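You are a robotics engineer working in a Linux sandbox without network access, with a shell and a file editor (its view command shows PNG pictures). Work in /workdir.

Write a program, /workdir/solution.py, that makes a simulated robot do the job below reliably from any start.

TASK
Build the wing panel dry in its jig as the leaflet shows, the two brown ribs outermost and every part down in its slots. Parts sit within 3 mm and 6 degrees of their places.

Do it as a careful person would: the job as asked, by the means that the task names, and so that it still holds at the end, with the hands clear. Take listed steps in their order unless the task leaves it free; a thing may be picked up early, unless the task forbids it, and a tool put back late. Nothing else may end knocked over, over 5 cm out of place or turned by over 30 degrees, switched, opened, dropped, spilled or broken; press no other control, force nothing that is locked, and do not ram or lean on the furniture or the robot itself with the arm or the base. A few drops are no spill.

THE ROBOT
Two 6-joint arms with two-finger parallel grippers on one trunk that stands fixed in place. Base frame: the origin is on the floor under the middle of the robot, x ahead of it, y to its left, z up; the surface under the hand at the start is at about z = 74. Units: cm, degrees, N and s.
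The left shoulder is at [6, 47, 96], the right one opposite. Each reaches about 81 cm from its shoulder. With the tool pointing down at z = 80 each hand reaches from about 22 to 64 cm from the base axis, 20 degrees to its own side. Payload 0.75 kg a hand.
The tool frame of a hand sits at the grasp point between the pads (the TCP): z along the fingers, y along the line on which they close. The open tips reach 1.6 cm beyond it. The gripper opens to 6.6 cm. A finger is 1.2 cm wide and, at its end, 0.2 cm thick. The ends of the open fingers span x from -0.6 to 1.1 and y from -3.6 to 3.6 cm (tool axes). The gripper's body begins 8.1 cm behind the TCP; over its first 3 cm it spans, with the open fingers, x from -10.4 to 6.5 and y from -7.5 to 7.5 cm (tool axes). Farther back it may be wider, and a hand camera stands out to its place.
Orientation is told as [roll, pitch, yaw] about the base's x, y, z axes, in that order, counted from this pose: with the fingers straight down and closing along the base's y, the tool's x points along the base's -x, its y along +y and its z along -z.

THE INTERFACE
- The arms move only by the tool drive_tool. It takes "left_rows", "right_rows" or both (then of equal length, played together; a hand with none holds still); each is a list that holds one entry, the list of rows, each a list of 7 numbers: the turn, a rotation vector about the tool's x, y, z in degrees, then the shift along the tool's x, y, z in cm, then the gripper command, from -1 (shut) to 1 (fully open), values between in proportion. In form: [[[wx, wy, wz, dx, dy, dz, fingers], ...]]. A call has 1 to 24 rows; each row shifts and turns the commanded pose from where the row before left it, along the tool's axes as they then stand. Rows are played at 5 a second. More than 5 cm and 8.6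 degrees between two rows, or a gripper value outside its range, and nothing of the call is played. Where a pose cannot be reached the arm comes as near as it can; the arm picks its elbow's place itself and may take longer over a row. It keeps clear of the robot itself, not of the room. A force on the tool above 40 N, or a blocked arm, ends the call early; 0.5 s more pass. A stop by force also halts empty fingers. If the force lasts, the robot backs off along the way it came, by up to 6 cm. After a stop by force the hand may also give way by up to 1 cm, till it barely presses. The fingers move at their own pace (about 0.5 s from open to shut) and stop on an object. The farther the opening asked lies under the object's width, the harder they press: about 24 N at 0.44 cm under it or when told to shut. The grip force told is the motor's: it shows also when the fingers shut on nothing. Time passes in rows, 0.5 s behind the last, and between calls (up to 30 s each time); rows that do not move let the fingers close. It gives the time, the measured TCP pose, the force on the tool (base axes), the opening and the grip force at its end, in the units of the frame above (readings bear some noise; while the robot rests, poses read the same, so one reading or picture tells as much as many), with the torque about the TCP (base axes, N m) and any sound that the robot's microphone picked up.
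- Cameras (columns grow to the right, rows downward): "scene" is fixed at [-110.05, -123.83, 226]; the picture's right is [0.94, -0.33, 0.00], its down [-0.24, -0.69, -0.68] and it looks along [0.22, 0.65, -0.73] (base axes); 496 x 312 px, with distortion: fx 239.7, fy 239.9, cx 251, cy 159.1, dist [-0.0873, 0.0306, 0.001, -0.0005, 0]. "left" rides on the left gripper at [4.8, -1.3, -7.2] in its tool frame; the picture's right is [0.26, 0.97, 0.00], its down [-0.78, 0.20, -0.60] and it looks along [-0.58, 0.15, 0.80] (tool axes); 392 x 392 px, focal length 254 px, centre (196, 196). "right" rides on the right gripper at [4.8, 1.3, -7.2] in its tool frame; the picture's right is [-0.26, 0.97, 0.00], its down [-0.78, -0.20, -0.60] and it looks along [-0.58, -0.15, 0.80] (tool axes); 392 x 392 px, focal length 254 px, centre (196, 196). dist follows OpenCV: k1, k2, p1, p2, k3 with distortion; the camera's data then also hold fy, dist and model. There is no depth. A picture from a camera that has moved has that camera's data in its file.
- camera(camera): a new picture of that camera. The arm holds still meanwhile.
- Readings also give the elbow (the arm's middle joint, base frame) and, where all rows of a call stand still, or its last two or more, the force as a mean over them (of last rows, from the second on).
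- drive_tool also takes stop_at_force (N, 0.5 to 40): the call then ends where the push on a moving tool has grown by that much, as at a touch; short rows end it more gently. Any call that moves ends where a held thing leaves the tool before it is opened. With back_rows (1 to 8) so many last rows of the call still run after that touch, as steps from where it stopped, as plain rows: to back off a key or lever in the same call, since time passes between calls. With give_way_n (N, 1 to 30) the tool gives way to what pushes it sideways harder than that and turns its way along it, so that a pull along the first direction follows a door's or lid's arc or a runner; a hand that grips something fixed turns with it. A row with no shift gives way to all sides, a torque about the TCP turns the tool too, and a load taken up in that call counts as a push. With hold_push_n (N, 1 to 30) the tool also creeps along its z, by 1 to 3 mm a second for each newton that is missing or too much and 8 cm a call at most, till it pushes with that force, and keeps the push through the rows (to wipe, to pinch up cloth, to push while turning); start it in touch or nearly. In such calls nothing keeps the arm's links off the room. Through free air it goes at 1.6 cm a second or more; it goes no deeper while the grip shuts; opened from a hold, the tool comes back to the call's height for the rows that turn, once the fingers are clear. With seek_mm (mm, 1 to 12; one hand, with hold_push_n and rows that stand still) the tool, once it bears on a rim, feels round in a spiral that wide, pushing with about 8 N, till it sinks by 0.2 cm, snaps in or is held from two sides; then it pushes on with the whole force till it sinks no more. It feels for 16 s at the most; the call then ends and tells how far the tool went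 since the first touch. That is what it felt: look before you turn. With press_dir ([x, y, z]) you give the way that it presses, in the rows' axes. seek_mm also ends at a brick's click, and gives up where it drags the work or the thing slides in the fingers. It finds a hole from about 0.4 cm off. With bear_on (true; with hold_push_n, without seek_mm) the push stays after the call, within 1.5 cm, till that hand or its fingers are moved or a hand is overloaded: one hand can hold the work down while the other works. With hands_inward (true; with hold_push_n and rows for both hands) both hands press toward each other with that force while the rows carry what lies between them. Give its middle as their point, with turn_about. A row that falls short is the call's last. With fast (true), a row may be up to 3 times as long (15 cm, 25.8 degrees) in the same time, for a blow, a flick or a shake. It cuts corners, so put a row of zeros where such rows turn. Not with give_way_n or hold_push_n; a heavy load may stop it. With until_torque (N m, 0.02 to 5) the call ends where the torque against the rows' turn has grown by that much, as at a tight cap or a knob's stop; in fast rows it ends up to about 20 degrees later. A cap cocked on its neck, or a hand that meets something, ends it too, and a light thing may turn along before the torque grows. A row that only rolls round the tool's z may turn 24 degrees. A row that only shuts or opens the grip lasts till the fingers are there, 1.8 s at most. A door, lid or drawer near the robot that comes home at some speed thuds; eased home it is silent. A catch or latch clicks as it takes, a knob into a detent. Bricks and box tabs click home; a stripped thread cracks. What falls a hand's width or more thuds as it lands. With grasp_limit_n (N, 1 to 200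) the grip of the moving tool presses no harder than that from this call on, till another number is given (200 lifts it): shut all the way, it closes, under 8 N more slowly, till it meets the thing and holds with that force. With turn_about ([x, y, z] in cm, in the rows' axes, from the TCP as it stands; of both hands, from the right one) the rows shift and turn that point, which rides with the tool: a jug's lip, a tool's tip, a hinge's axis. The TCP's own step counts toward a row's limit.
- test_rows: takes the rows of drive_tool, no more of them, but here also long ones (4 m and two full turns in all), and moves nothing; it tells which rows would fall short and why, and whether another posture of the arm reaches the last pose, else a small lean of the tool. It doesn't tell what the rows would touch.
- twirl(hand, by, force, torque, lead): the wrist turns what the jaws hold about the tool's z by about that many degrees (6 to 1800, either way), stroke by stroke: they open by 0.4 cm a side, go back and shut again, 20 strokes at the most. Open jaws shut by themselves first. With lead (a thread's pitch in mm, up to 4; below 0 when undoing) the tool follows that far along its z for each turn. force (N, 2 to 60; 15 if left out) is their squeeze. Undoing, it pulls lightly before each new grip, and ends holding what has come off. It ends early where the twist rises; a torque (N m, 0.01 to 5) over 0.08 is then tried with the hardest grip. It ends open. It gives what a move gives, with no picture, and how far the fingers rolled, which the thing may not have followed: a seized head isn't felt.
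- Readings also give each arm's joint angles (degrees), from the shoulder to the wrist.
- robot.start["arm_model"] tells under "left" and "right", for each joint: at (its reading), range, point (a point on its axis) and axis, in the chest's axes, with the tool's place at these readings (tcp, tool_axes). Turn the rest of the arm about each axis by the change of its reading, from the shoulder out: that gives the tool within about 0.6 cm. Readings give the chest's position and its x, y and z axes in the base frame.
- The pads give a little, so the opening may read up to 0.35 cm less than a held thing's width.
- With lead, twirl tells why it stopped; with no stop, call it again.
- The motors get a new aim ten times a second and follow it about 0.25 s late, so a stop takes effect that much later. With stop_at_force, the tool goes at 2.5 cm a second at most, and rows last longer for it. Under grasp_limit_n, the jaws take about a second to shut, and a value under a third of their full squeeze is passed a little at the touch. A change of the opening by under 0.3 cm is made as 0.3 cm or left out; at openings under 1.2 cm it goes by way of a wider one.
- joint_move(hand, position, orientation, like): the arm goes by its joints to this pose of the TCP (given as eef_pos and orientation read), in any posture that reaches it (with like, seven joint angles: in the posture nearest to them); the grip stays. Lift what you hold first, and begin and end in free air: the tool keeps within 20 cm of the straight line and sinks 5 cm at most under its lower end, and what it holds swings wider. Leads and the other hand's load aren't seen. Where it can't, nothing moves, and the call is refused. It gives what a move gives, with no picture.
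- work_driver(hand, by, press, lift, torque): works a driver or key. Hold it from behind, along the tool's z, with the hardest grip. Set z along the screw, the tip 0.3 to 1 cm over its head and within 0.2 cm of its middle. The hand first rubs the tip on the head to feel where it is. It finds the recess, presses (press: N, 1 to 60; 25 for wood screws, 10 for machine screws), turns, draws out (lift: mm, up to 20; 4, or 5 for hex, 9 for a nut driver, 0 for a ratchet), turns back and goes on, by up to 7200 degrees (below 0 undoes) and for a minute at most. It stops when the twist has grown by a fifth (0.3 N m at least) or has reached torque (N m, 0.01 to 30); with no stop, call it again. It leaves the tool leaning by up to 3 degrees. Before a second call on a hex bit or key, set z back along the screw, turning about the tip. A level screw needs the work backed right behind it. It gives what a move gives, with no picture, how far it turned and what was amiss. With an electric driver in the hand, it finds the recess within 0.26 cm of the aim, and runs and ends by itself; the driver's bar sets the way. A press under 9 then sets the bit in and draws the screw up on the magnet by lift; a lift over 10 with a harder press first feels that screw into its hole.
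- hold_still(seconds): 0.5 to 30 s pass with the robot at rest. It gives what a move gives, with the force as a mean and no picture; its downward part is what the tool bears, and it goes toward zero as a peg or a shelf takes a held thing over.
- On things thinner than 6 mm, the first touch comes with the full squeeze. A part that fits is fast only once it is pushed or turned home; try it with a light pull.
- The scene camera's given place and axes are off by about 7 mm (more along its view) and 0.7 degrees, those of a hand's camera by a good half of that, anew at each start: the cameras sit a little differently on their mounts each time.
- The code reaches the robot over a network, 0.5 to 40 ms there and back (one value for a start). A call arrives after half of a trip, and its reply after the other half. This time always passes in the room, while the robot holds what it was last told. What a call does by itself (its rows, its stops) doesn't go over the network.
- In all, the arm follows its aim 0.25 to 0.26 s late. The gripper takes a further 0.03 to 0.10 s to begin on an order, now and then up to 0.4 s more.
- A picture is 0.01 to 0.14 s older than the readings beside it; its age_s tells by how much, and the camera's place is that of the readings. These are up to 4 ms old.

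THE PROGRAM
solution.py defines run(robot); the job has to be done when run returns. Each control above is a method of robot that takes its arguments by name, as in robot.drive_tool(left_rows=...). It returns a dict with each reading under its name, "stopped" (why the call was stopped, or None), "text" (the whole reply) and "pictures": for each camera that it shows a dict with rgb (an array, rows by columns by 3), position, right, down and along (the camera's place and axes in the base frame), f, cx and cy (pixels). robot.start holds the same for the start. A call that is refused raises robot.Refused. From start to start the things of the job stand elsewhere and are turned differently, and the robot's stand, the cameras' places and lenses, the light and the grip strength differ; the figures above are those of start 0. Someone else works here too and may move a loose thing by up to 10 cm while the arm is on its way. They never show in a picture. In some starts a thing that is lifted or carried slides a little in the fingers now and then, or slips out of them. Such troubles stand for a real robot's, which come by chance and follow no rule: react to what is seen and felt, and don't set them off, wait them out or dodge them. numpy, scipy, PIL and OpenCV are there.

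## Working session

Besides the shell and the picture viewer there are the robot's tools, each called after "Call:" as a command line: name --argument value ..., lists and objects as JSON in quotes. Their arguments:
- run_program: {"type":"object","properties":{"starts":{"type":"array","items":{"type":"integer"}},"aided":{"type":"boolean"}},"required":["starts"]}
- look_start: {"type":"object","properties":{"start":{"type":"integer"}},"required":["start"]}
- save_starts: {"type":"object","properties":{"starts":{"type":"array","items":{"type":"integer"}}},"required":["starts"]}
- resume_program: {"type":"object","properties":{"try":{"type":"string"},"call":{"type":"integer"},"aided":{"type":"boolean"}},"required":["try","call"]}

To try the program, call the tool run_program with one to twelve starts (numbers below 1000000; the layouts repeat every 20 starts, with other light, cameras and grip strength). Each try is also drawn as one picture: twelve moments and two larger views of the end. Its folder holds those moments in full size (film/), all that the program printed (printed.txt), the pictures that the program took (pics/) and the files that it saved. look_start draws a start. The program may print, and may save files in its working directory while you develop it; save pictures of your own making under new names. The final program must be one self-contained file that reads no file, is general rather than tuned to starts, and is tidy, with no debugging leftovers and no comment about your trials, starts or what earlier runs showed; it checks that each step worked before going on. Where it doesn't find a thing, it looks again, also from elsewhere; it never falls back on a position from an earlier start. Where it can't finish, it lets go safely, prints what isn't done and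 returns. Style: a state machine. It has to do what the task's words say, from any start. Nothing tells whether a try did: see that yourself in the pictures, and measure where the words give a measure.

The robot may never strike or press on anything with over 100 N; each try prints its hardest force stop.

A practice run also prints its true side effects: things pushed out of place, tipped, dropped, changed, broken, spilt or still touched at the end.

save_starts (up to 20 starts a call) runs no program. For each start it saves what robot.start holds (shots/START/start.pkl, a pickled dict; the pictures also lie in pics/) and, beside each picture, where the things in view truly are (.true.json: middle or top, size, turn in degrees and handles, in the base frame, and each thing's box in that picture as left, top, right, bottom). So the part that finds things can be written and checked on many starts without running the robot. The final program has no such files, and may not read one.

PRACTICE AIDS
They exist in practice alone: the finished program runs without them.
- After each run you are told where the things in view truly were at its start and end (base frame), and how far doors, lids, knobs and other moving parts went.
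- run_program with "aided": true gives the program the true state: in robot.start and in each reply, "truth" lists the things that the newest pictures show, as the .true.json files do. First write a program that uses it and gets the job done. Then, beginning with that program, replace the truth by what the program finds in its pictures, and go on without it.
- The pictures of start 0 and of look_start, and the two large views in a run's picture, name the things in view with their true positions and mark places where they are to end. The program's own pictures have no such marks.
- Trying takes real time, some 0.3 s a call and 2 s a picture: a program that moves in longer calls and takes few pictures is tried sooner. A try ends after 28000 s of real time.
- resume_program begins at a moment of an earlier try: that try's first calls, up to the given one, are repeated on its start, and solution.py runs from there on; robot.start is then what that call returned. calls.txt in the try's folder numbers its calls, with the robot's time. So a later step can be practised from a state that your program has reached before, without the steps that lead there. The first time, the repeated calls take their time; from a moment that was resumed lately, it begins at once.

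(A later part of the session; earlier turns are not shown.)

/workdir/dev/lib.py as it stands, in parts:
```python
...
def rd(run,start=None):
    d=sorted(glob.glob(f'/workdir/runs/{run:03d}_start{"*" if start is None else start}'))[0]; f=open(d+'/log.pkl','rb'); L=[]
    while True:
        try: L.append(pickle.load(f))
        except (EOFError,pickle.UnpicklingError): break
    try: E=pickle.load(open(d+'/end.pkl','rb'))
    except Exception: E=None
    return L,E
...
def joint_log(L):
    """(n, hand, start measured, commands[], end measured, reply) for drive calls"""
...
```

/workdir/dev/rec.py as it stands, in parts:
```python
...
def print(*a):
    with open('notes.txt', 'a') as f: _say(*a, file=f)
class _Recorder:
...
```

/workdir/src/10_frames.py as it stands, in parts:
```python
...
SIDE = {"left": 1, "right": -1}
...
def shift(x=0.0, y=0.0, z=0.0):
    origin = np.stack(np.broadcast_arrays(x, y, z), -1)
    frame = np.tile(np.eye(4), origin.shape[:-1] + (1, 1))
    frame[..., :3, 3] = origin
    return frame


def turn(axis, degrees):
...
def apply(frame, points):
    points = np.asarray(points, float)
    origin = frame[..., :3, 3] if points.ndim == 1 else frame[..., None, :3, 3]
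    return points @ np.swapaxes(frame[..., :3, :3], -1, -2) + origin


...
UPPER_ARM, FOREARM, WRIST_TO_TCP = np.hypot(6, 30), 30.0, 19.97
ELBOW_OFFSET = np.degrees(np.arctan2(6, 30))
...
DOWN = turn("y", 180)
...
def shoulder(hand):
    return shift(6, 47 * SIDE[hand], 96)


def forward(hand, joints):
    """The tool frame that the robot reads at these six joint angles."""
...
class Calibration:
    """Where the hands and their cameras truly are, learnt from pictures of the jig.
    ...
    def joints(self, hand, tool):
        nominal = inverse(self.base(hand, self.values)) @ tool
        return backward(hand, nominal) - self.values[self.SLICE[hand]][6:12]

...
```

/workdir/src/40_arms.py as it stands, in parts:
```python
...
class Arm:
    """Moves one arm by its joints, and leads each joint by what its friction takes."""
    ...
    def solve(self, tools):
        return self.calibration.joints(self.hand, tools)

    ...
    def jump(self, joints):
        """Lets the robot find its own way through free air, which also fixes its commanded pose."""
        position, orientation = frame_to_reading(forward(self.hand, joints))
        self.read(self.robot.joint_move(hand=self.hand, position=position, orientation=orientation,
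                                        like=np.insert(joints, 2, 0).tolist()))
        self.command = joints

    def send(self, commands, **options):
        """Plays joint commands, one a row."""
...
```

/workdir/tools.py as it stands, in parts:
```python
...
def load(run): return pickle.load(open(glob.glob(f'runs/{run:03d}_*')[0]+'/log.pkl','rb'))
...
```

```bash
cd /workdir && cat src/70_plan.py src/90_builder.py
```

```text
# ---------------------------------------------------------------- planning

def seats(x, ys, z=0.0):
    return [shift(x, y, RAIL_Z + z) for y in ys]


# The leaflet's steps: which part goes where in the jig, and its way in, as
# points (toward the tail, above the seat) at which the hand is brought to rest.
Step = namedtuple("Step", "kind seats way_in")
STEPS = [Step("main spar", seats(MAIN_X, [0]), [(0, 1.8), (0, 0.9)]),
         Step("rear spar", seats(REAR_X, [0]), [(0, 1.8), (0, 0.9)]),
         Step("end rib", seats(-1.0, STATIONS[[0, -1]]), [(0, 3.15), (0, 1.7), (0, 0.7)]),
         Step("foam rib", seats(-1.0, STATIONS[1:-1]), [(0, 3.15), (0, 1.7), (0, 0.7)]),
         Step("servo mount", seats(-0.25, [-7.5, 7.5]), [(0.15, 3.3), (0.12, 2.1), (0, 1.3)]),
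         Step("carbon tube", seats(-6.09, [0], 1.66), [(0, 1.35)]),
         Step("stringer", seats(1.47, [0], 1.57), [(0, 1.1)]),
         Step("leading edge", seats(-8.6, [0]), [(-0.15, 2.6), (-0.08, 1.45), (0, 0.7)]),
         Step("trailing edge", seats(7.63, [0]), [(0.12, 1.55), (0.03, 0.95)])]
REVERSIBLE = ("main spar", "rear spar", "carbon tube", "stringer")
BAYS = STATIONS[:-1] + 2.5
Grasps = namedtuple("Grasps", "frames widths costs")


def pinches(across, width, spots, cost=0.0):
    """Grasps that close along the y of the frame across, with the fingertips at (x, z) spots."""
    along, height, lean, flip = np.array([(*spot, lean, flip) for spot in spots
                                          for lean in (0, -12, 12, -24, 24, -33, 33, -42, 42)
                                          for flip in (0, 180)]).T
    frames = (across @ shift(along, 0, height + 0.4 * np.abs(np.sin(np.radians(lean))))
              @ turn("y", lean) @ turn("z", flip) @ DOWN @ shift(-0.36, 0, -TIP))
    return Grasps(frames, np.full(len(lean), width), cost + (lean / 40) ** 2 + (along / 9) ** 2)


def joined(*families):
    return Grasps(*map(np.concatenate, zip(*families)))


def strip_pinches(width, height, base=np.eye(4), cost=0.0):
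    return pinches(base @ turn("z", 90), width,
                   [(y + aside, height) for y in BAYS for aside in (0, -1.2, 1.2)], cost)


RIB_GRASPS = joined(pinches(np.eye(4), 0.6, [(1.35, 1.0), (-1.9, 1.0)]),
                    pinches(np.eye(4), 0.6, [(1.35, 1.6), (-1.9, 1.7)], 0.5))
GRASPS = {"main spar": strip_pinches(0.5, 1.3), "rear spar": strip_pinches(0.5, 0.55),
          "end rib": RIB_GRASPS, "foam rib": RIB_GRASPS,
          "servo mount": joined(pinches(np.eye(4), 1.18, [(-1.0, 1.1)]),
                                pinches(np.eye(4), 1.18, [(-1.0, 1.6), (-0.5, 1.6)], 0.5),
                                pinches(shift(-1.0) @ turn("z", 90), 2.34, [(0, 1.3)], 0.5)),
          "carbon tube": strip_pinches(1.0, 0.15), "stringer": strip_pinches(0.6, 0.05),
          "leading edge": strip_pinches(1.8, 0.55),
          "trailing edge": joined(strip_pinches(3.8, 0.0), *(
              strip_pinches(3.8, -0.1, shift(1.9) @ turn("y", -roll) @ shift(-1.85), roll / 8)
              for roll in (8, 15)))}
PICK_PLAY, PUT_PLAY, HOVER = 1.1, 0.2, 4.0


def effort(arm, tools, openings, relief):
    """How hard it is to work with the hand at these frames; infinite where it cannot."""
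    cost = np.full(tools.shape[:-2], np.inf)
    joints = arm.solve(tools)
    usable = joint_room(joints) > 0
    joints, tools = joints[usable], tools[usable]
    openings = np.broadcast_to(openings, cost.shape)[usable]
    above = arm.solve(shift(z=HOVER) @ tools)
    room = np.minimum(joint_room(joints), joint_room(above))
    gap, margin = np.concatenate([relief.grasp_gaps(tools[k:k + 2000], openings[k:k + 2000])
                                  for k in range(0, len(tools) + 1, 2000)], 1)
    cost[usable] = np.where((room > 0) & (gap > -0.1) & (np.abs(above - joints).max(1) < 35),
                            2 * np.exp(-np.abs(room) / 6) + (joints[:, 3] / 90) ** 2
                            + np.clip(0.3 - margin, 0, 1) * 2, np.inf)
    return cost


def resting_places(thing, relief, bare):
    """Poses between the two arms in which a part would stand on a flat, free surface."""
    x, y, yaw = np.meshgrid(np.arange(26, 50, 1.0), np.arange(-30, 31, 2.0), np.arange(0, 360, 15))
    poses = shift(x.ravel(), y.ravel()) @ turn("z", yaw.ravel())
    low, high = thing.shape.low[:2] - 0.5, thing.shape.high[:2] + 0.5
    x, y = np.meshgrid(*(np.linspace(a, b, int(b - a) + 2) for a, b in zip(low, high)))
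    footprint = apply(poses, np.c_[x.ravel(), y.ravel(), np.zeros(x.size)])
    heights = relief.under(relief.wide, footprint).max(1)
    under = relief.under(relief.exact, footprint)
    firm = np.where(heights > TABLE_Z + 0.01, (under > heights[:, None] - 0.01).all(1),
                    (relief.under(bare, footprint) > 0).all(1))
    poses[:, 2, 3] = heights
    poses = poses[firm & (heights < TABLE_Z + PLATE_Z + 0.01)]
    return poses[RANDOM.permutation(len(poses))[:500]]


class Plan:
    """The cheapest way of a part to one of the free seats, if need be by way of a resting place."""

    REGRASP, EASY = 5.0, 7.0

    def __init__(self, thing, free_seats, arms, bench):
        self.thing, self.relief = thing, bench.relief(thing)
        grasps = GRASPS[thing.kind]
        self.seats, self.targets, self.ahead = [], np.zeros((0, 4, 4)), np.zeros(0)
        for seat in free_seats:
            for way in (np.eye(4), HALF_TURN)[:1 + (thing.kind in REVERSIBLE)]:
                for roll in (0, 7, 14, 21)[:4 if thing.kind == "trailing edge" else 1]:
                    self.offer([bench.calibration.jig() @ seat @ tipped(roll) @ way], [roll / 3], seat)

        def efforts(poses, play):
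            return np.array([effort(arm, poses[:, None] @ grasps.frames, grasps.widths + play, self.relief)
                             for arm in arms]) + grasps.costs / 2

        sunk = TABLE_Z - apply(thing.pose, thing.shape.vertices)[:, 2].min()
        picking = efforts(shift(z=[max(0, sunk)]) @ thing.pose, PICK_PLAY)[:, 0]
        putting = efforts(self.targets, PUT_PLAY)
        holding = (putting + self.ahead[:, None]).min(1)
        if (picking + holding).min() > self.EASY:
            places = np.concatenate([resting_places(thing, self.relief, bench.bare),
                                     bench.free_slots(thing)])
            resting = efforts(places, PICK_PLAY)
            for _ in range(2):
                ahead = (resting + holding[:, None]).min((0, 2), initial=np.inf) + self.REGRASP
                holding = np.minimum(holding, (resting + ahead[:, None]).min(1, initial=np.inf))
            self.offer(places, ahead, None)
        total = picking + holding
        hand, k = np.unravel_index(total.argmin(), total.shape)
        self.cost, self.arm = total[hand, k], arms[hand]
        self.grasp, self.width = grasps.frames[k], grasps.widths[k]

    def offer(self, targets, ahead, seat):
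        self.targets, self.ahead = np.r_[self.targets, targets], np.r_[self.ahead, ahead]
        self.seats += [seat] * len(targets)

    def destination(self, grasp):
        """Where best to put the part, held like this: its pose, and its seat if it is one."""
        total = effort(self.arm, self.targets @ grasp, self.width + PUT_PLAY, self.relief) + self.ahead
        k = total.argmin()
        return (self.targets[k], self.seats[k]) if np.isfinite(total[k]) else (None, None)


def tipped(roll):
    """A trailing edge with its thin side raised, which lets the hand reach farther."""
    corner = SHAPES["trailing edge"].low[0]
    return shift(corner + roll / 47) @ turn("y", -roll) @ shift(-corner) if roll else np.eye(4)


# ---------------------------------------------------------------- the state machine

FINGERTIP = shift(0.36, 0, TIP)


def grid(xs, ys, z, step):
    x, y = np.meshgrid(np.arange(xs[0], xs[1] + 0.1, step), np.arange(ys[0], ys[1] + 0.1, step))
    return np.c_[x.ravel(), y.ravel(), np.full(x.size, z)]


def seat_error(thing, seat_pose):
    """How far, at the most, a part's corners lie from where they belong, along the jig's axes."""
    ways = [np.eye(4), HALF_TURN][:1 + (thing.kind in REVERSIBLE)]
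    corners = thing.shape.vertices
    if thing.kind == "carbon tube":
        corners = corners * [0, 1, 0] + thing.shape.centre
    errors = [apply(inverse(seat_pose) @ thing.pose, corners) - apply(way, corners) for way in ways]
    return min(errors, key=lambda error: np.abs(error).max())


class Builder:
    """Each state is a method that returns the next state."""

    def __init__(self, robot):
        self.calibration = Calibration()
        self.bench = Bench(self.calibration)
        self.arms = {hand: Arm(robot, hand, self.calibration) for hand in HANDS}
        self.step = self.plan = self.grasp = self.target = self.seat = self.lost_at = None
        self.troubles = self.insertions = 0

    def run(self):
        state = self.start
        while state:
            try:
                state = state()
            except Interrupted:
                state = self.recover

    # Helpers

    def other(self, arm):
        return self.arms["left" if arm.hand == "right" else "right"]

    def holds(self, arm):
        return self.grasp is not None and arm is self.plan.arm

    def load_points(self, arm, step=1.5):
        """Points on the part in the hand, in the tool's axes."""
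        if not self.holds(arm):
            return np.zeros((0, 3))
        return apply(inverse(self.grasp), self.plan.thing.shape.outline(step))

    def obstacle(self, arm):
        other = self.other(arm)
        return np.r_[arm_points(other, other.joints), apply(other.tool, self.load_points(other))]

    def relief(self):
        return self.bench.relief(*[self.plan.thing] if self.grasp is not None else [])

    def resting_joints(self, arm):
        return arm.solve(shift(34, 56 * SIDE[arm.hand], 102) @ DOWN)

    def moving_points(self, arm):
        return np.r_[hand_points(arm.opening), self.load_points(arm)]

    def travel(self, arm, joints):
        path = route(arm, arm.joints, joints, self.relief(), self.moving_points(arm), self.obstacle(arm))
        if path is None:
            raise Interrupted("no free way")
        arm.follow(path)

    def park(self, arm):
        if np.abs(arm.joints - self.resting_joints(arm)).max() > 10:
            self.travel(arm, self.resting_joints(arm))

    def above(self, arm, tool):
        """The frame over a place of work from which the hand is free to travel."""
        gap = self.relief().travel_gap(tool, self.moving_points(arm))
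        return shift(z=np.clip(0.7 - gap, 2.5, 6)) @ tool

    def picture(self, arm):
        picture, other = arm.picture(), self.other(arm)
        picture.intruders = hand_items(other.tool, other.width)
        return picture

    def look(self, arm, points, distances, worth=lambda joints, shown: shown.mean(1)):
        """Takes a picture from where it is worth most, and tells how well it shows each point."""
        relief, obstacle = self.relief(), self.obstacle(arm)
        arm.opening = FULL_OPENING
        joints, shown = viewpoints(arm, points, distances, relief, obstacle)
        if len(joints):
            values = worth(joints, shown) * (1 - np.abs(joints - arm.joints).max(1) / 1500)
            for k in np.argsort(-values)[:8]:
                path = route(arm, arm.joints, joints[k], relief, hand_points(FULL_OPENING), obstacle)
                if path is not None:
                    arm.follow(path)
                    return self.picture(arm), shown[k]
        raise Interrupted("no place to look from")

    def look_at(self, arm, thing, distances=(18, 30)):
        """A picture of the whole of a thing, with both its ends."""
        points = apply(thing.pose, thing.shape.outline(2.5))
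        ends = norm(points - thing.middle) > 0.4 * thing.length
        return self.look(arm, points, distances,
                         lambda joints, shown: shown.mean(1) + shown[:, ends].min(1))[0]

    def witness(self):
        """A picture of the part at work from the other hand, if that can get to see it."""
        try:
            return [self.look_at(self.other(self.plan.arm), self.plan.thing, (16, 42))]
        except Interrupted:
            return []

    def is_gripped(self):
        return self.plan.width - 0.45 < self.plan.arm.width < self.plan.width + 0.3

    # States

    def start(self):
        for arm in self.arms.values():
            arm.jump(self.resting_joints(arm))
        return self.find_jig

    def find_jig(self):
        self.calibration.forget()
        points = grid((42, 64), (-38, 22), TABLE_Z, 5)
        unseen = np.ones(len(points))
        for _ in range(5):
            picture, shown = self.look(self.arms["right"], points, (35, 50), lambda _, s: s @ unseen)
            if self.bench.find_jig(picture):
                return self.calibrate
            unseen *= 1 - 0.7 * shown
        return None

    def calibrate(self):
        spots = grid((-10, 10), (-18, 18), RAIL_Z, 4)
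        ends = np.abs(spots[:, 1]) > 11
        for hand, arm in self.arms.items():
            def worth(joints, shown):
                news = (np.linalg.slogdet(self.calibration.doubt(hand, joints))[1]
                        - np.linalg.slogdet(self.calibration.picture_noise(hand, joints))[1])
                return news * np.minimum(1, shown[:, ends].mean(1) / 0.35) ** 2

            for _ in range(12):
                if self.calibration.count(hand) < 7:
                    points = apply(self.calibration.jig(), spots)
                    self.bench.learn_from(self.look(arm, points, (18, 32), worth)[0])
            self.park(arm)
        return self.survey

    def survey(self):
        area = self.bench.area()
        if self.lost_at is not None:
            area = np.clip(self.lost_at[:2] + [[-13], [13]], *area)
        points = grid(*area.T, TABLE_Z + 1, 4)
        if self.lost_at is None:
            local = apply(inverse(self.calibration.jig()), points)
            points = points[(local[:, 0] < -11) | (np.abs(local[:, 1]) > 20)]
        need, pictures = np.full(len(points), 1.6), []
        for hand, arm in self.arms.items():
            mine = points[:, 1] * SIDE[hand] > -1
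            self.park(self.other(arm))
            for _ in range(5):
                if need[mine].sum() < 0.08 * len(points):
                    break
                picture, shown = self.look(arm, points[mine], (22, 36),
                                           lambda _, shown: np.minimum(shown, need[mine]).sum(1))
                need[mine] = np.maximum(need[mine] - shown, 0)
                pictures.append(picture)
        self.bench.review(pictures, area)
        self.lost_at = None
        return self.choose

    def choose(self):
        for self.step in STEPS:
            free = [seat for seat in self.step.seats
                    if all(thing.seat is not seat for thing in self.bench.things)]
            if free:
                break
        else:
            return self.finish
        loose = [thing for thing in self.bench.things
                 if thing.kind == self.step.kind and thing.seat is None]
        plans = [Plan(thing, free, list(self.arms.values()), self.bench) for thing in loose]
        self.plan = min(plans, key=lambda plan: plan.cost, default=None)
        if self.plan is None or not np.isfinite(self.plan.cost):
            return self.trouble(self.survey)
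        return self.approach if self.plan.thing.examined else self.examine

    def examine(self):
        arm, thing = self.plan.arm, self.plan.thing
        self.park(self.other(arm))
        pictures = [self.look_at(arm, thing), self.look_at(arm, thing)]
        result = self.bench.match(thing.kind, self.bench.backdrops(pictures, thing),
                                  thing.middle[:2] + [[-11], [11]], [thing.pose])
        if not is_sure(result):
            return self.lose(thing.middle)
        thing.pose, thing.examined = result.pose, True
        return self.choose

    def approach(self):
        arm, thing = self.plan.arm, self.plan.thing
        self.park(self.other(arm))
        arm.opening = FULL_OPENING
        self.travel(arm, arm.solve(self.above(arm, thing.pose @ self.plan.grasp)))
        doubt = carried(spread(0.25, 0.25, 0.2, 1.0, 1.0, 1.0), adjoint(self.plan.grasp @ FINGERTIP))
        result = best_fit(thing.shape, [thing.pose], doubt,
                          self.bench.backdrops([self.picture(arm)], thing), 18)
        if not is_sure(result):
            return self.lose(thing.middle)
        thing.pose = result.pose
        return self.pick

    def pick(self):
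        plan, arm, thing = self.plan, self.plan.arm, self.plan.thing
        tool, tips = thing.pose @ plan.grasp, apply(FINGERTIP, [[0, -2, 0], [0, 2, 0]])
        arm.grip(plan.width + PICK_PLAY)
        top = thing.shape.high[2] - (plan.grasp @ FINGERTIP)[2, 3]
        arm.line(shift(z=top + 0.4) @ tool)
        arm.settle(shift(z=top + 0.4) @ tool, tips, 0.12)
        if thing.kind == "trailing edge":
            arm.line(shift(z=-0.15) @ tool, touching=True)
        else:
            arm.line(tool)
            arm.settle(tool, tips, 0.08, 2)
        arm.grip(0)
        if not self.is_gripped():
            raise Interrupted("the fingers missed the part")
        self.grasp = plan.grasp @ from_twist(twist_between(tool, arm.tool) * [1, 0, 1, 0, 1, 0])
        arm.line(self.above(arm, arm.tool), touching=True)
        self.insertions = 0
        return self.carry

    def carry(self):
        arm = self.plan.arm
        self.target, self.seat = self.plan.destination(self.grasp)
        if self.target is None:
            return None
        self.park(self.other(arm))
        self.travel(arm, arm.solve(self.above(arm, self.target @ self.grasp)))
        return self.aim

    def aim(self):
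        arm, thing = self.plan.arm, self.plan.thing
        if not self.is_gripped():
            raise Interrupted("the part has left the fingers")
        thing.pose = arm.tool @ inverse(self.grasp)
        pictures = [self.picture(arm)] + (self.witness() if self.seat is not None else [])
        doubt = carried(spread(0.3, 0.06, 0.3, 2.5, 3, 0.8), adjoint(self.grasp @ FINGERTIP))
        result = fit(thing.shape, thing.pose, doubt, self.bench.backdrops(pictures, thing), 25)
        if not is_sure(result):
            return None
        self.grasp = inverse(result.pose) @ arm.tool
        target, seat = self.plan.destination(self.grasp)
        if target is None or norm(target[:3, 3] - self.target[:3, 3]) > 1:
            return self.carry
        self.target = target
        return self.insert

    def insert(self):
        arm, tool = self.plan.arm, self.target @ self.grasp
        points, tailward = self.load_points(arm, 3.0), self.calibration.jig()[:3, 0]
        way_in = [(0, 0.6)] if self.seat is None else self.step.way_in
        for k, (aside, height) in enumerate([*way_in, (0, -0.05)]):
            goal = shift(*aside * tailward + [0, 0, height]) @ tool
            arm.line(goal, pace=0.6 if k else 1.2, touching=k > 0)
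            if k == 0:
                arm.settle(goal, points, 0.06)
            elif arm.miss(goal, FINGERTIP[:3, 3])[2] > 0.3:
                self.insertions += 1
                if self.insertions < 3:
                    arm.line(self.above(arm, tool), touching=True)
                    return self.aim
                break
        return self.release

    def release(self):
        arm, thing = self.plan.arm, self.plan.thing
        arm.grip(max(self.plan.width + 0.6, 1.3))
        thing.pose, self.grasp = arm.tool @ inverse(self.grasp), None
        arm.line(self.above(arm, arm.tool))
        return self.inspect

    def inspect(self):
        arm, thing = self.plan.arm, self.plan.thing
        arm.grip(FULL_OPENING)
        pictures = [self.picture(arm)]
        if self.seat is not None:
            pictures.append(self.picture(self.other(arm)))
        guesses = [thing.pose, self.target]
        result = best_fit(thing.shape, guesses, spread(0.2, 0.2, 0.4, 2, 3, 1),
                          self.bench.backdrops(pictures, thing), 14)
        if not is_sure(result):
            return self.lose(thing.middle)
        thing.pose = result.pose
        if self.seat is not None:
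            if np.abs(seat_error(thing, self.calibration.jig() @ self.seat)).max() > 0.25:
                return self.trouble(self.choose)
            thing.seat = self.seat
        return self.choose

    def lose(self, place):
        self.bench.things.remove(self.plan.thing)
        self.lost_at, self.grasp = place, None
        return self.trouble(self.survey)

    def trouble(self, state):
        self.troubles += 1
        return state if self.troubles < 4 else self.finish

    def recover(self):
        return None

    def finish(self):
        for arm in self.arms.values():
            self.park(arm)
        return None


def run(robot):
    Builder(robot).run()
```

```bash
cd /workdir && cat dev/lib.py dev/rec.py dev/watch.py dev/m.py dev/par
```

```text
import sys,glob,pickle,json,time
sys.path[:0]=['/workdir']
from tools import sheet,zoom,plot
for f in sorted(glob.glob('/workdir/src/*.py')): exec(compile(open(f).read(),f,'exec'))
np.set_printoptions(suppress=True,precision=2,linewidth=200)
NAMES={'main spar':'main spar','rear spar':'rear spar','end rib':'end rib','foam core rib':'foam rib','servo mount':'servo mount','carbon tube':'carbon tube','spruce stringer':'stringer','leading edge strip':'leading edge','trailing edge strip':'trailing edge','spar holder':'spar holder','rib holder':'rib holder','strip holder':'strip holder'}
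def read_q(r,h):
    T=shift(*r[h+'_eef_pos']); T[:3,:3]=Rotation.from_euler('xyz',r[h+'_orientation'],degrees=True).as_matrix()
    return backward(h,T@DOWN)
TAB=(SHAPES['table'],shift(50,0,74))
def overlay(pic,items,back=(TAB,),s=2,gamma=0.8,text=''):
    im=cv2.resize((255*(pic.rgb[:,:,::-1]/255)**gamma).astype(np.uint8),None,fx=s,fy=s,interpolation=cv2.INTER_CUBIC)
    for k,(sh,T) in enumerate(items):
        d=Drawing(pic,list(back)+[x for j,x in enumerate(items) if j!=k])
        P=d.visible_edges(sh,T)[0]
        for u in (project(P)+0.5)*s-0.5: cv2.circle(im,tuple(np.round(u*16).astype(int)),int(6*s),[(0,0,255),(0,255,0),(255,0,255),(0,255,255)][k%4],-1,cv2.LINE_AA,4)
    m=cv2.resize(pic.hidden().astype(np.uint8),None,fx=s,fy=s,interpolation=cv2.INTER_NEAREST)
    cv2.drawContours(im,cv2.findContours(m,cv2.RETR_LIST,cv2.CHAIN_APPROX_NONE)[0],-1,(255,120,0),1)
    cv2.putText(im,text,(5,15),0,0.5,(0,255,255),1)
    return im
def rd(run,start=None):
    d=sorted(glob.glob(f'/workdir/runs/{run:03d}_start{"*" if start is None else start}'))[0]; f=open(d+'/log.pkl','rb'); L=[]
    while True:
        try: L.append(pickle.load(f))
        except (EOFError,pickle.UnpicklingError): break
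    try: E=pickle.load(open(d+'/end.pkl','rb'))
    except Exception: E=None
    return L,E
def restore(E):
    cal=Calibration(); cal.values=E['values']; cal.sightings=E['sightings']; cal.expected=E['expected']; cal.covariance=E['covariance']; return cal
def pictures(L,cal):
    out=[]; last=L[0][2]
    for n,(name,k,r) in enumerate(L):
        if isinstance(r,str): continue
        if name=='camera':
            h=k['camera']; p=Picture(r['pictures'][h]['rgb'],h,read_q(last,h),last[h+'_width'],cal); p.n=n; p.truth=r.get('truth'); p.raw=r['pictures'][h]; out.append(p)
        else: last=r
    return out
def survey_run(k): return rd(9 if k==1 else 10 if k<=10 else 11,k)
def truths(L):
    out={}
    for name,k,r in L:
        if isinstance(r,dict):
            for t in r.get('truth') or []:
                if t['name'] in NAMES: out[(NAMES[t['name']],tuple(np.round(t['centre'][:2])))]=t
    return [(k[0],t) for k,t in out.items()]
def compare(things,T):
    rows=[]
    for th in things:
        c=apply(th.pose,th.shape.centre); cand=[t for k,t in T if k==th.kind]
        if not cand: rows.append((th.kind,c,None,None,None)); continue
        t=min(cand,key=lambda t:norm(np.array(t['centre'])-c)); dy=heading(th.pose)-t['yaw']-90-(90 if th.kind=='strip holder' else 0)*0
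        rows.append((th.kind,c,np.array(t['centre']),dy,t))
    A=np.array([r[1][:2] for r in rows if r[2] is not None]); B=np.array([r[2][:2] for r in rows if r[2] is not None])
    if not len(A): return []
    w=np.ones(len(A)); J=np.zeros((len(A),2,3)); J[:,0,0]=J[:,1,1]=1; J[:,0,2]=-A[:,1]/57.3; J[:,1,2]=(A[:,0]-50)/57.3
    for _ in range(10):
        x=np.linalg.solve(np.einsum('n,nij,nik->jk',w,J,J)+1e-3*np.eye(3),np.einsum('n,nij,ni->j',w,J,B-A)); w=1/(1+(norm(B-A-J@x)/0.15)**2)
    out=[]
    for kind,c,tc,dy,t in rows:
        if tc is None: out.append((kind,None,None)); continue
        e=c+[x[0]-c[1]*x[2]/57.3,x[1]+(c[0]-50)*x[2]/57.3,0]-tc
        per=90 if kind=='strip holder' else 180 if kind in('main spar','rear spar','carbon tube','stringer','spar holder','rib holder','strip holder') else 360
        out.append((kind,e,(dy+x[2]+per/2)%per-per/2))
    return out

def show(back,sh,T,s=3,rot=True):
    P,n,*c=back.visible_edges(sh,T); px=project(P)
    if not len(P): return np.zeros((10,10,3),np.uint8)
    lk,off,best=find_steps(back.picture.rgb,px,n,*c,3)
    w=(best*np.exp(-0.5*(off/0.8)**2)).max(1)
    im=cv2.resize((255*(back.picture.rgb[:,:,::-1]/255)**0.7).astype(np.uint8),None,fx=s,fy=s,interpolation=cv2.INTER_CUBIC)
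    md=cv2.resize((255*(back.with_shape(sh,T).image()[:,:,::-1]/255)**0.7).astype(np.uint8),None,fx=s,fy=s,interpolation=cv2.INTER_NEAREST)
    for u,v in zip((px+0.5)*s-0.5,w): cv2.circle(md,tuple(np.round(u).astype(int)),2,(0,int(255*min(1,2*v)),int(255*min(1,2-2*v))),-1)
    lo=(np.clip(px.min(0)-10,0,391)*s).astype(int); hi=(np.clip(px.max(0)+10,0,391)*s).astype(int); w=np.s_[lo[1]:hi[1],lo[0]:hi[0]]
    return np.vstack([im[w],md[w]]) if hi[0]-lo[0]>hi[1]-lo[1] or not rot else np.rot90(np.hstack([im[w],md[w]]),-1).copy()

def moment(run,start,state,n):
    """bench, pictures and the thing at the state that began at call n; poses as after that state"""
    L,E=rd(run,start); d=glob.glob(f'/workdir/runs/{run:03d}_start{start}')[0]; S=pickle.load(open(d+'/snaps.pkl','rb'))
    j=[i for i,s in enumerate(S) if s['n']==n and s['state']==state][0]; s=S[j]; nx=S[min(j+1,len(S)-1)]
    cal=restore(E); cal.values=s['values']; b=Bench(cal); b.things=[Thing(t[0],t[1]) for t in s['things']]
    P=[p for p in pictures(L,cal) if n<p.n<=(nx['n'] if nx is not s else 10**6)]
    for p in P:
        last=[r for nm,k,r in L[:p.n] if nm!='camera' and not isinstance(r,str)][-1]; o='left' if p.hand=='right' else 'right'
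        p.intruders=hand_items(cal.tool(o,read_q(last,o)),last[o+'_width']); p.last=last
    th=b.things[s['index']] if s['index'] is not None else None
    if th and s['grasp'] is not None and P: th.pose=cal.tool(s['hand'],read_q(P[0].last,s['hand']))@inverse(nx['grasp'] if nx['grasp'] is not None else s['grasp'])
    elif th and len(nx['things'])==len(s['things']): th.pose=nx['things'][s['index']][1]
    return b,P,th,s
def dots(back,sh,T,s=2,gamma=0.6,box=None):
    P,n,*c=back.visible_edges(sh,T); px=project(P)
    im=cv2.resize((255*(back.picture.rgb[:,:,::-1]/255)**gamma).astype(np.uint8),None,fx=s,fy=s,interpolation=cv2.INTER_CUBIC)
    if len(P):
        lk,off,best=find_steps(back.picture.rgb,px,n,*c,3); w=(best*np.exp(-0.5*(off/0.8)**2)).max(1)
        for u,v in zip((px+0.5)*s-0.5,w): cv2.circle(im,tuple(np.round(u*16).astype(int)),14,(0,int(255*min(1,2*v)),int(255*min(1,2-2*v))),-1,cv2.LINE_AA,4)
    return im if box is None else im[box[1]*s:box[3]*s,box[0]*s:box[2]*s]

def joint_log(L):
    """(n, hand, start measured, commands[], end measured, reply) for drive calls"""
    cmd={}; last=L[0][2]; out=[]
    for n,(name,k,r) in enumerate(L):
        if isinstance(r,str) or name in('camera','start'): continue
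        if name=='joint_move': cmd[k['hand']]=reading_to_frame(k['position'],k['orientation'])
        if name=='drive_tool':
            for h in HANDS:
                if h+'_rows' in k:
                    T=cmd[h]; Q=[backward(h,T)]
                    for row in k[h+'_rows'][0]: T=T@from_twist(row[3:6]+row[:3]); Q.append(backward(h,T))
                    cmd[h]=T if not r['stopped'] else forward(h,read_q(r,h)); out.append((n,h,read_q(last,h),np.array(Q),read_q(r,h),r))
        last=r
    return out


# ---- development only
import pickle as _pickle, time as _time, traceback as _tb
_say = print
def print(*a):
    with open('notes.txt', 'a') as f: _say(*a, file=f)
class _Recorder:
    def __init__(s, robot):
        s.r = robot; s.start = robot.start; s.Refused = robot.Refused; s.n = 0; s.clock = 0
        s.f = open('log.pkl', 'wb'); _pickle.dump(('start', {}, robot.start), s.f)
    def __getattr__(s, name):
        def call(**k):
            try: r = getattr(s.r, name)(**k)
            except s.Refused as e:
                _pickle.dump((name, k, str(e)), s.f); print('REFUSED', name, e); raise
            s.n += 1; s.clock = r.get('clock', s.clock)
            _pickle.dump((name, k, r), s.f); s.f.flush()
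            if r.get('stopped'): print('  STOPPED', s.n, r['stopped'])
            return r
        return call
_plain_run = run
def run(robot):
    rec = _Recorder(robot); b = Builder(rec); np.set_printoptions(suppress=True, precision=2, linewidth=200)
    if 'watch' in globals(): watch(b, rec)
    try: b.run()
    except Exception: print(_tb.format_exc()); _say(_tb.format_exc()[-700:])
    _say('seated', sum(t.seat is not None for t in b.bench.things), 'troubles', b.troubles, 'calls', rec.n, 'clock', rec.clock, 'cpu', round(_time.process_time()))
    _pickle.dump(dict(values=b.calibration.values, sightings=b.calibration.sightings, expected=b.calibration.expected, covariance=b.calibration.covariance,
                      things=[(t.kind, t.pose) for t in b.bench.things], bare=b.bench.bare.astype(np.float16)), open('end.pkl', 'wb'))


def watch(b, rec):
    g = globals(); snaps = []
    def wrap(cls, name, after):
        plain = getattr(cls, name)
        def w(s, *a, **k):
            r = plain(s, *a, **k); after(s, r, *a, **k); return r
        w.__name__ = name; setattr(cls, name, w)
    def state(name):
        plain = getattr(Builder, name)
        def w(s, *a):
            p = s.plan
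            print(f'[{rec.n}] {name}' + (f' {p.thing.kind} {p.arm.hand} cost {p.cost:.1f} lean {np.degrees(np.arccos(-p.grasp[2,2])):.0f} at {(p.grasp@FINGERTIP)[:3,3]}' if name in ('approach',) else ''))
            snaps.append(dict(n=rec.n, state=name, values=s.calibration.values.copy(), things=[(t.kind, t.pose.copy(), None if t.seat is None else t.seat.copy(), t.examined) for t in s.bench.things],
                              index=s.bench.things.index(p.thing) if p and p.thing in s.bench.things else None, hand=p and p.arm.hand, grasp=s.grasp, target=s.target, seat=s.seat,
                              arms={h: (a.lead.copy(), a.command.copy(), a.opening) for h, a in s.arms.items()}))
            _pickle.dump(snaps, open('snaps.pkl', 'wb'))
            before = s.grasp
            try: r = plain(s, *a)
            except Interrupted as e: print('   INTERRUPTED', e); raise
            p = s.plan
            if name == 'pick': print('   width', round(p.arm.width, 2), 'grasp', twist_between(p.grasp @ FINGERTIP, s.grasp @ FINGERTIP))
            if name == 'aim' and s.grasp is not None: print('   in hand', twist_between(before @ FINGERTIP, s.grasp @ FINGERTIP), 'width', round(p.arm.width, 2))
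            if name == 'inspect':
                print('   off target', twist_between(s.target, p.thing.pose), 'SEAT' if s.seat is not None else 'rest', s.target[:3, 3], 'OK' if p.thing.seat is not None else '')
            if name == 'survey': print('   missing', {k: s.bench.missing(k) for k in KIT if s.bench.missing(k)})
            return r
        w.__name__ = name; setattr(Builder, name, w)
    for name in ('find_jig calibrate survey examine approach pick carry aim insert release inspect recover finish press check give_up').split():
        if hasattr(Builder, name): state(name)
    fit0 = g['fit']
    def fit2(shape, guess, *a, **k):
        r = fit0(shape, guess, *a, **k)
        if snaps and snaps[-1]['state'] in ('approach', 'aim', 'inspect'): print('   fit', round(float(r.score), 2), r.count, twist_between(guess, r.pose))
        return r
    g['fit'] = fit2
    def moved(s, r, goals, touching=False):
        if snaps and snaps[-1]['state'] in ('pick', 'insert'):
            goal = s.calibration.tool(s.hand, goals[-1]); t = twist_between(goal @ FINGERTIP, s.tool @ FINGERTIP)
            print(f'     {rec.n} z {(goal@FINGERTIP)[2,3]:.2f} miss', goal[:3, :3] @ t[:3], goal[:3, :3] @ t[3:])
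    wrap(Arm, 'glide', moved)
from lib import *
run,start=int(sys.argv[1]),int(sys.argv[2]); out=[]
for a in sys.argv[3:]:
    st,n=a.split(':'); b,P,th,s=moment(run,start,st,int(n))
    out+=[dots(B,th.shape,th.pose) for B in b.backdrops(P,th)]
sheet(out,'/workdir/tmp/a.png',3 if len(out)!=4 else 2,0.75 if len(out)>4 else 0.8)
#!/bin/sh
# dev/par script [starts...]: two processes
s=$1; shift; cd /workdir
[ $# -eq 0 ] && set -- 0 1 2 3 4 5 6 7 8 9 10 11 12 13 14 15 16 17 18 19
a=""; b=""; i=0; for k in "$@"; do if [ $((i%2)) -eq 0 ]; then a="$a $k"; else b="$b $k"; fi; i=$((i+1)); done
export OMP_NUM_THREADS=1 OPENBLAS_NUM_THREADS=1
python3 -u $s $a > tmp/o1 2>&1 & python3 -u $s $b > tmp/o2 2>&1; wait; cat tmp/o1 tmp/o2 | sed 's/array//g; s/np.float64//g; s/np.int64//g'
```

View /workdir/start0/pics/000_scene.png

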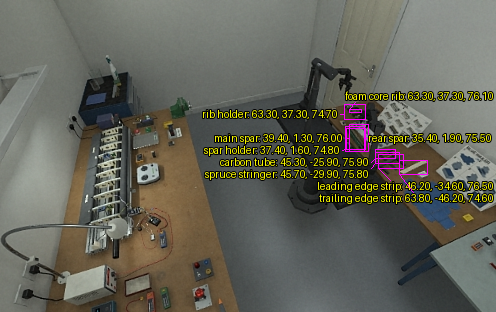

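```bash
cd /workdir && ls runs/012_start2 runs/012_start2/film | head -40 && cat runs/012_start2/notes.txt | cut -c1-150 | head -120
```

```text
runs/012_start2:
calls.txt
end.pkl
film
film.png
log.pkl
notes.txt
pics
printed.txt
snaps.pkl
solution.py

runs/012_start2/film:
00_0s.png
01_30s.png
02_51s.png
03_78s.png
04_102s.png
05_133s.png
06_161s.png
07_234s.png
08_274s.png
09_342s.png
10_409s.png
11_494s.png
[2] find_jig
[4] calibrate
[43] survey
   missing {}
[66] examine
[75] approach main spar right cost 0.4 lean 12 at [-0.   -1.3   1.38]
   fit 0.64 359 [-0.07 -0.05 -0.1  -0.05 -0.16 -0.05]
[77] pick
     80 z 77.86 miss [-0.05 -0.37 -0.7 ] [-0.65  0.81 -0.08]
     81 z 77.86 miss [ 0.19 -0.17 -0.32] [-0.16 -0.17 -0.1 ]
     82 z 77.86 miss [-0.22 -0.1  -0.14] [-0.15  0.6  -0.12]
     83 z 77.86 miss [-0.05 -0.01 -0.11] [-0.06 -0.07  0.21]
     84 z 75.95 miss [-0.26 -0.13 -0.19] [-0.44  0.57  0.81]
     85 z 75.95 miss [-0.01 -0.03 -0.16] [-0.13  0.05 -0.  ]
     86 z 75.95 miss [-0.05 -0.02 -0.02] [-0.13  0.14 -0.08]
     89 z 79.65 miss [-0.05  0.11  0.08] [-0.05  0.2  -0.37]
   width 0.38 grasp [-0.03 -0.   -0.02  0.   -0.23 -0.  ]
[89] carry
[90] aim
   fit 0.38 468 [ 0.02 -0.01 -0.06 -0.5   0.11  0.29]
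   in hand [ 0.01 -0.03 -0.04 -0.16  0.5   0.26] width 0.38
[94] insert
     95 z 79.39 miss [-0.01  0.09 -0.  ] [-0.19  0.06  0.13]
     96 z 79.39 miss [-0.1  -0.05 -0.33] [-0.17  0.26 -0.  ]
     97 z 79.39 miss [ 0.    0.02 -0.11] [-0.08  0.06  0.04]
     98 z 79.39 miss [ 0.   -0.04 -0.31] [-0.08 -0.03  0.03]
     99 z 79.39 miss [-0.02 -0.03 -0.1 ] [-0.18  0.07  0.14]
     100 z 78.49 miss [-0.02 -0.04  0.17] [-0.08 -0.02  0.05]
     101 z 77.54 miss [-0.04 -0.07  0.21] [ 0.14 -0.19  0.45]
[101] release
[104] inspect
   fit 0.47 550 [ 0.05  0.17 -0.15 -0.35 -0.19 -0.36]
   fit 0.47 555 [-0.01  0.07 -0.   -0.31 -0.31  0.01]
   off target [-0.01  0.07 -0.   -0.31 -0.29  0.01] SEAT [47.18 -4.28 76.15] OK
[108] examine
[114] approach rear spar right cost 1.1 lean 12 at [0.   6.3  0.63]
   fit 0.59 295 [-0.08  0.03  0.05 -0.24 -0.77 -0.22]
[116] pick
     119 z 76.73 miss [-0.01  0.08  0.24] [ 0.25 -0.   -0.36]
     120 z 76.73 miss [0.26 0.31 0.35] [ 0.34 -0.47  0.22]
     121 z 76.73 miss [-0.04  0.11  0.03] [ 0.15  0.2  -0.21]
     122 z 76.73 miss [-0.16 -0.05 -0.07] [-0.14  0.4  -0.06]
     123 z 76.73 miss [-0.02  0.02  0.05] [ 0.05  0.01 -0.06]
     124 z 75.16 miss [-0.11 -0.01  0.19] [-0.02  0.16  0.22]
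     125 z 75.16 miss [ 0.03 -0.03  0.06] [-0.02 -0.15 -0.15]
     128 z 78.90 miss [-0.11 -0.12 -0.09] [-0.27  0.38 -0.12]
   width 0.38 grasp [-0.1  -0.   -0.08 -0.   -0.22 -0.  ]
[128] carry
[129] aim
   fit 0.37 369 [-0.04 -0.1   0.21  0.08 -0.36 -0.1 ]
   in hand [-0.14 -0.03  0.19 -0.33  0.08 -0.17] width 0.38
[132] insert
     133 z 78.42 miss [-0.14  0.02 -0.21] [0.01 0.17 0.29]
     134 z 78.42 miss [-0.12 -0.02 -0.2 ] [-0.2   0.18  0.38]
     135 z 78.42 miss [ 0.07 -0.03 -0.21] [ 0.09 -0.22  0.11]
     136 z 78.42 miss [-0.1  -0.07 -0.05] [-0.19  0.36 -0.08]
     137 z 78.42 miss [-0.06 -0.04 -0.03] [-0.2   0.16 -0.03]
     138 z 77.52 miss [-0.02 -0.04 -0.13] [ 0.11 -0.12  0.16]
     139 z 76.57 miss [0.02 0.06 0.21] [0.22 0.07 0.02]
[139] release
[142] inspect
   fit 0.41 548 [ 0.02  0.04 -0.21  0.37 -0.77  0.24]
   fit 0.42 551 [ 0.02 -0.04 -0.07  0.16 -0.52  0.17]
   off target [ 0.02 -0.04 -0.07  0.16 -0.52  0.17] SEAT [54.68 -4.41 76.15] OK
[146] approach end rib left cost 0.3 lean 12 at [1.35 0.   1.08]
   fit 0.36 281 [ 0.16  0.03  0.23 -0.3  -0.15 -0.05]
[151] pick
     154 z 78.17 miss [-0.01 -0.19 -0.11] [ 0.08 -0.1   0.09]
     155 z 78.17 miss [-0.   -0.12 -0.12] [ 0.08 -0.04 -0.51]
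     156 z 78.17 miss [-0.09  0.11 -0.19] [0.18 0.3  0.4 ]
     157 z 78.17 miss [ 0.08  0.1  -0.18] [ 0.08 -0.2   0.3 ]
     158 z 78.17 miss [-0.02 -0.04 -0.19] [-0.11  0.16 -0.15]
     159 z 75.82 miss [-0.05  0.02 -0.1 ] [-0.05  0.24 -0.04]
     162 z 79.20 miss [-0.19  0.11 -0.31] [ 0.32  0.12 -0.48]
   width 0.49 grasp [-0.13 -0.    0.08  0.   -0.34 -0.  ]
[162] carry
[163] aim
   fit 0.38 248 [-0.07 -0.24 -0.29 -5.22  0.06  0.61]
   in hand [ 0.13 -0.11 -0.29  4.99  0.06  1.65] width 0.49
[167] insert
     168 z 80.59 miss [ 0.03  0.21 -0.02] [-0.13 -0.17  0.15]
     169 z 80.59 miss [-0.01  0.09 -0.07] [ 0.08  0.01 -0.04]
     170 z 80.59 miss [-0.04 -0.02 -0.03] [ 0.29  0.2  -0.13]
     171 z 79.14 miss [ 0.08  0.02 -0.14] [-0.12 -0.09 -0.19]
     172 z 78.14 miss [-0.   -0.13  0.01] [-0.22 -0.17 -0.05]
     173 z 77.39 miss [ 0.12 -0.1   0.16] [-0.21 -0.19 -0.13]
[173] release
[176] inspect
   fit 0.51 236 [-0.29  0.28 -0.5  -0.08  1.12  0.  ]
   fit 0.51 234 [-0.02  0.05 -0.36 -0.13  0.75 -0.23]
   off target [-0.02  0.05 -0.36 -0.13  0.75 -0.23] SEAT [50.44 10.66 76.15] 
[180] approach end rib left cost 0.4 lean 12 at [1.35 0.   1.08]
   fit 0.24 274 [ 0.05 -0.05  0.26 -0.35 -0.28 -0.14]
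[184] survey
   missing {}
[199] approach end rib left cost 0.4 lean 12 at [1.35 0.   1.08]
   fit 0.23 258 [ 0.07 -0.09 -0.17 -0.37 -0.16  0.27]
[203] survey
   missing {}
[219] approach end rib left cost 0.4 lean 12 at [1.35 0.   1.08]
   fit 0.24 245 [ 0.03  0.03 -0.19  0.38  0.41 -0.19]
[221] finish
```

```bash
cd /workdir && cat > dev/fric.py <<'EOF'
from lib import *
import os
def axes(hand,q):
    s=-SIDE[hand]; F=[]; T=shoulder(hand); 
    F.append((T,s*T[:3,2])); T=T@turn('z',s*q[0])
    F.append((T,T[:3,1])); T=T@turn('y',q[1]+ELBOW_OFFSET)@shift(z=UPPER_ARM)
    F.append((T,T[:3,1])); T=T@turn('y',q[2]-ELBOW_OFFSET)@shift(z=FOREARM)
    F.append((T,s*T[:3,2])); T=T@turn('z',s*q[3])
    F.append((T,T[:3,1])); T=T@turn('y',q[4])
    F.append((T,s*T[:3,2]))
    return [(t[:3,3],a) for t,a in F]
def levers(hand,q):
    """gravity levers of unit masses at elbow, wrist, hand"""
    A=axes(hand,q); T=forward(hand,q); P=[A[2][0],A[3][0],apply(T,[0,0,-11]),apply(T,[-5,0,-11])]
    first=[2,3,6,6]
    return np.array([[np.cross(p-o,[0,0,-1])@a*(j<f) for p,f in zip(P,first)] for j,(o,a) in enumerate(A)])
if __name__=='__main__':
    D=[]
    for d in sorted(glob.glob('/workdir/runs/0*_start*')):
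        run,st=int(os.path.basename(d)[:3]),int(d.split('start')[1])
        if run<9 or not os.path.exists(d+'/log.pkl'): continue
        L,E=rd(run,st)
        for n,h,q0,Q,q1,r in joint_log(L):
            if r['stopped']: continue
            D.append(dict(run=run,st=st,n=n,h=h,q0=q0,Q=Q,q1=q1,lev=levers(h,q1),f=r[h+'_wrist_force'],w=r[h+'_width']))
    pickle.dump(D,open('/workdir/tmp/fric.pkl','wb')); print(len(D))
EOF
cd dev && python3 fric.py && cat > t1.py <<'EOF'
from lib import *
D=pickle.load(open('/workdir/tmp/fric.pkl','rb'))
for j in range(6):
    print('joint',j+1)
    X=[];Y=[];G=[]
    for d in D:
        Q=d['Q'][:,j]
        if len(Q)<4: continue
        dq=np.diff(Q)[-3:]
        if not((dq>0.1).all() or (dq<-0.1).all()) or abs(dq.sum())<1.5: continue
        s=np.sign(dq[-1]); X.append((s,d['lev'][j],dq[-1])); Y.append(Q[-1]-d['q1'][j]); G.append((d['run'],d['st'],d['h']))
    s=np.array([x[0] for x in X]); lev=np.array([x[1] for x in X]); v=np.array([x[2] for x in X]); Y=np.array(Y)
    g=lev@[0.8,1,1,0.2]/100
    for name,A in (('const',np.c_[np.ones(len(s)),s]),('grav',np.c_[np.ones(len(s)),s,g,s*abs(g)]),('+v',np.c_[np.ones(len(s)),s,g,s*abs(g),v])):
        c=np.linalg.lstsq(A,Y,rcond=None)[0]; print('  ',name,len(Y),c,'rms',np.std(Y-A@c).round(3))
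    # per group
    res=[];C=[]
    for gname in sorted(set(G)):
        m=np.array([x==gname for x in G])
        if m.sum()<6: continue
        r=(Y-A@c)[m]; B=np.c_[np.ones(m.sum()),s[m]]; cc=np.linalg.lstsq(B,r,rcond=None)[0]; C.append(cc); res+=list((r-B@cc)*np.sqrt(m.sum()/(m.sum()-2)))
    print('   per group rms',np.std(res).round(3),'spread of bias,fric',np.std(C,0),len(C))
EOF
python3 t1.py
```

```text
1000
joint 1
   const 730 [0.01 0.26] rms 0.142
   grav 730 [0.01 0.26 0.   0.  ] rms 0.142
   +v 730 [ 0.01  0.32  0.    0.   -0.05] rms 0.138
   per group rms 0.123 spread of bias,fric [0.06 0.05] 42
joint 2
   const 513 [-0.9   0.47] rms 0.335
   grav 513 [ 0.05  0.17 -0.98  0.47] rms 0.219
   +v 513 [ 0.06  0.14 -0.99  0.48  0.03] rms 0.219
   per group rms 0.195 spread of bias,fric [0.11 0.06] 42
joint 3
   const 585 [-0.58  0.49] rms 0.378
   grav 585 [ 0.24  0.23 -1.3   0.41] rms 0.373
   +v 585 [ 0.2   0.14 -1.25  0.4   0.09] rms 0.368
   per group rms 0.332 spread of bias,fric [0.17 0.11] 42
joint 4
   const 731 [0.03 0.35] rms 0.262
   grav 731 [ 0.03  0.19 -4.99  0.05] rms 0.204
   +v 731 [ 0.03  0.11 -4.54  0.71  0.05] rms 0.198
   per group rms 0.191 spread of bias,fric [0.07 0.05] 42
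joint 5
   const 617 [0.03 0.18] rms 0.26
   grav 617 [ 0.03  0.17 -1.71  0.6 ] rms 0.256
   +v 617 [ 0.03  0.09 -2.09  0.08  0.09] rms 0.249
   per group rms 0.232 spread of bias,fric [0.11 0.08] 42
joint 6
   const 834 [0.03 0.35] rms 0.266
   grav 834 [  0.03   0.39  -5.96 -14.44] rms 0.264
   +v 834 [  0.03   0.34  -6.09 -13.23   0.02] rms 0.261
   per group rms 0.252 spread of bias,fric [0.08 0.07] 42
```

```bash
cd /workdir && cat > tmp/exp1.py <<'EOF'

def run(robot):
    rec = _Recorder(robot); cal = Calibration(); arm = Arm(rec, "right", cal)
    arm.jump(arm.solve(shift(34,-56,102)@DOWN))
    q = arm.solve(shift(46,-8,88)@turn("z",90)@turn("y",-12)@DOWN)
    arm.jump(q)
    out = []
    def go(c, tag):
        arm.send(list(np.atleast_2d(c))); out.append((tag, np.atleast_2d(c).copy(), arm.joints.copy()))
    base = q + [0,-1,-0.5,0,0,0]
    go(base, 'init')
    for j in range(6):
        c = base.copy(); s = 0.15
        for way, n in ((1, 12), (-1, 22), (1, 12)):
            for _ in range(n):
                c = c + way*s*np.eye(6)[j]; go(c, j)
    _pickle.dump(out, open('exp.pkl','wb'))
EOF
./mk dev tmp/exp1.py
```

```text
1884 solution.py
```

Call:
run_program --starts '[2]' --aided true

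```text
start 2: the program ran to its end; ended at 208 s after 279 calls; force stops 0; side effects: none; picture: runs/013_start2/film.png
truly, at the start (base frame, cm): main spar middle [34.7, 4.9, 76.0], turned -87.0 degrees; rear spar middle [30.7, 4.7, 75.5], turned -87.0 degrees; end rib middle [50.0, 32.7, 76.1], turned -87.0 degrees; foam core rib middle [49.6, 39.7, 76.1], turned -87.0 degrees; foam core rib middle [49.8, 36.2, 76.1], turned -87.0 degrees; foam core rib middle [50.2, 29.2, 76.1], turned -87.0 degrees; foam core rib middle [50.4, 25.7, 76.1], turned -87.0 degrees; foam core rib middle [50.8, 18.7, 76.1], turned -87.0 degrees; end rib middle [50.6, 22.2, 76.1], turned -87.0 degrees; servo mount middle [33.8, 32.5, 75.5], turned -20.0 degrees; servo mount middle [36.3, 42.0, 75.5], turned -17.0 degrees; carbon tube middle [48.4, -27.3, 75.9], turned 2.0 degrees; spruce stringer middle [48.6, -31.2, 75.8], turned 2.0 degrees; leading edge strip middle [48.7, -36.0, 76.5], turned 2.0 degrees; trailing edge strip middle [56.1, -49.3, 74.6], turned -1.0 degrees; spar holder middle [32.7, 4.8, 74.8], turned -87.0 degrees
truly, at the end (base frame, cm): main spar middle [34.7, 4.9, 76.0], turned -87.0 degrees; rear spar middle [30.7, 4.7, 75.5], turned -87.0 degrees; end rib middle [50.0, 32.7, 76.1], turned -87.0 degrees; foam core rib middle [49.6, 39.7, 76.1], turned -87.0 degrees; foam core rib middle [49.8, 36.2, 76.1], turned -87.0 degrees; foam core rib middle [50.2, 29.2, 76.1], turned -87.0 degrees; foam core rib middle [50.4, 25.7, 76.1], turned -87.0 degrees; foam core rib middle [50.8, 18.7, 76.1], turned -87.0 degrees; end rib middle [50.6, 22.2, 76.1], turned -87.0 degrees; servo mount middle [33.8, 32.5, 75.5], turned -20.0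 degrees; servo mount middle [36.3, 42.0, 75.5], turned -17.0 degrees; carbon tube middle [48.4, -27.3, 75.9], turned 2.0 degrees; spruce stringer middle [48.6, -31.2, 75.8], turned 2.0 degrees; leading edge strip middle [48.7, -36.0, 76.5], turned 2.0 degrees; trailing edge strip middle [56.1, -49.3, 74.6], turned -1.0 degrees; spar holder middle [32.7, 4.8, 74.8], turned -87.0 degrees
```

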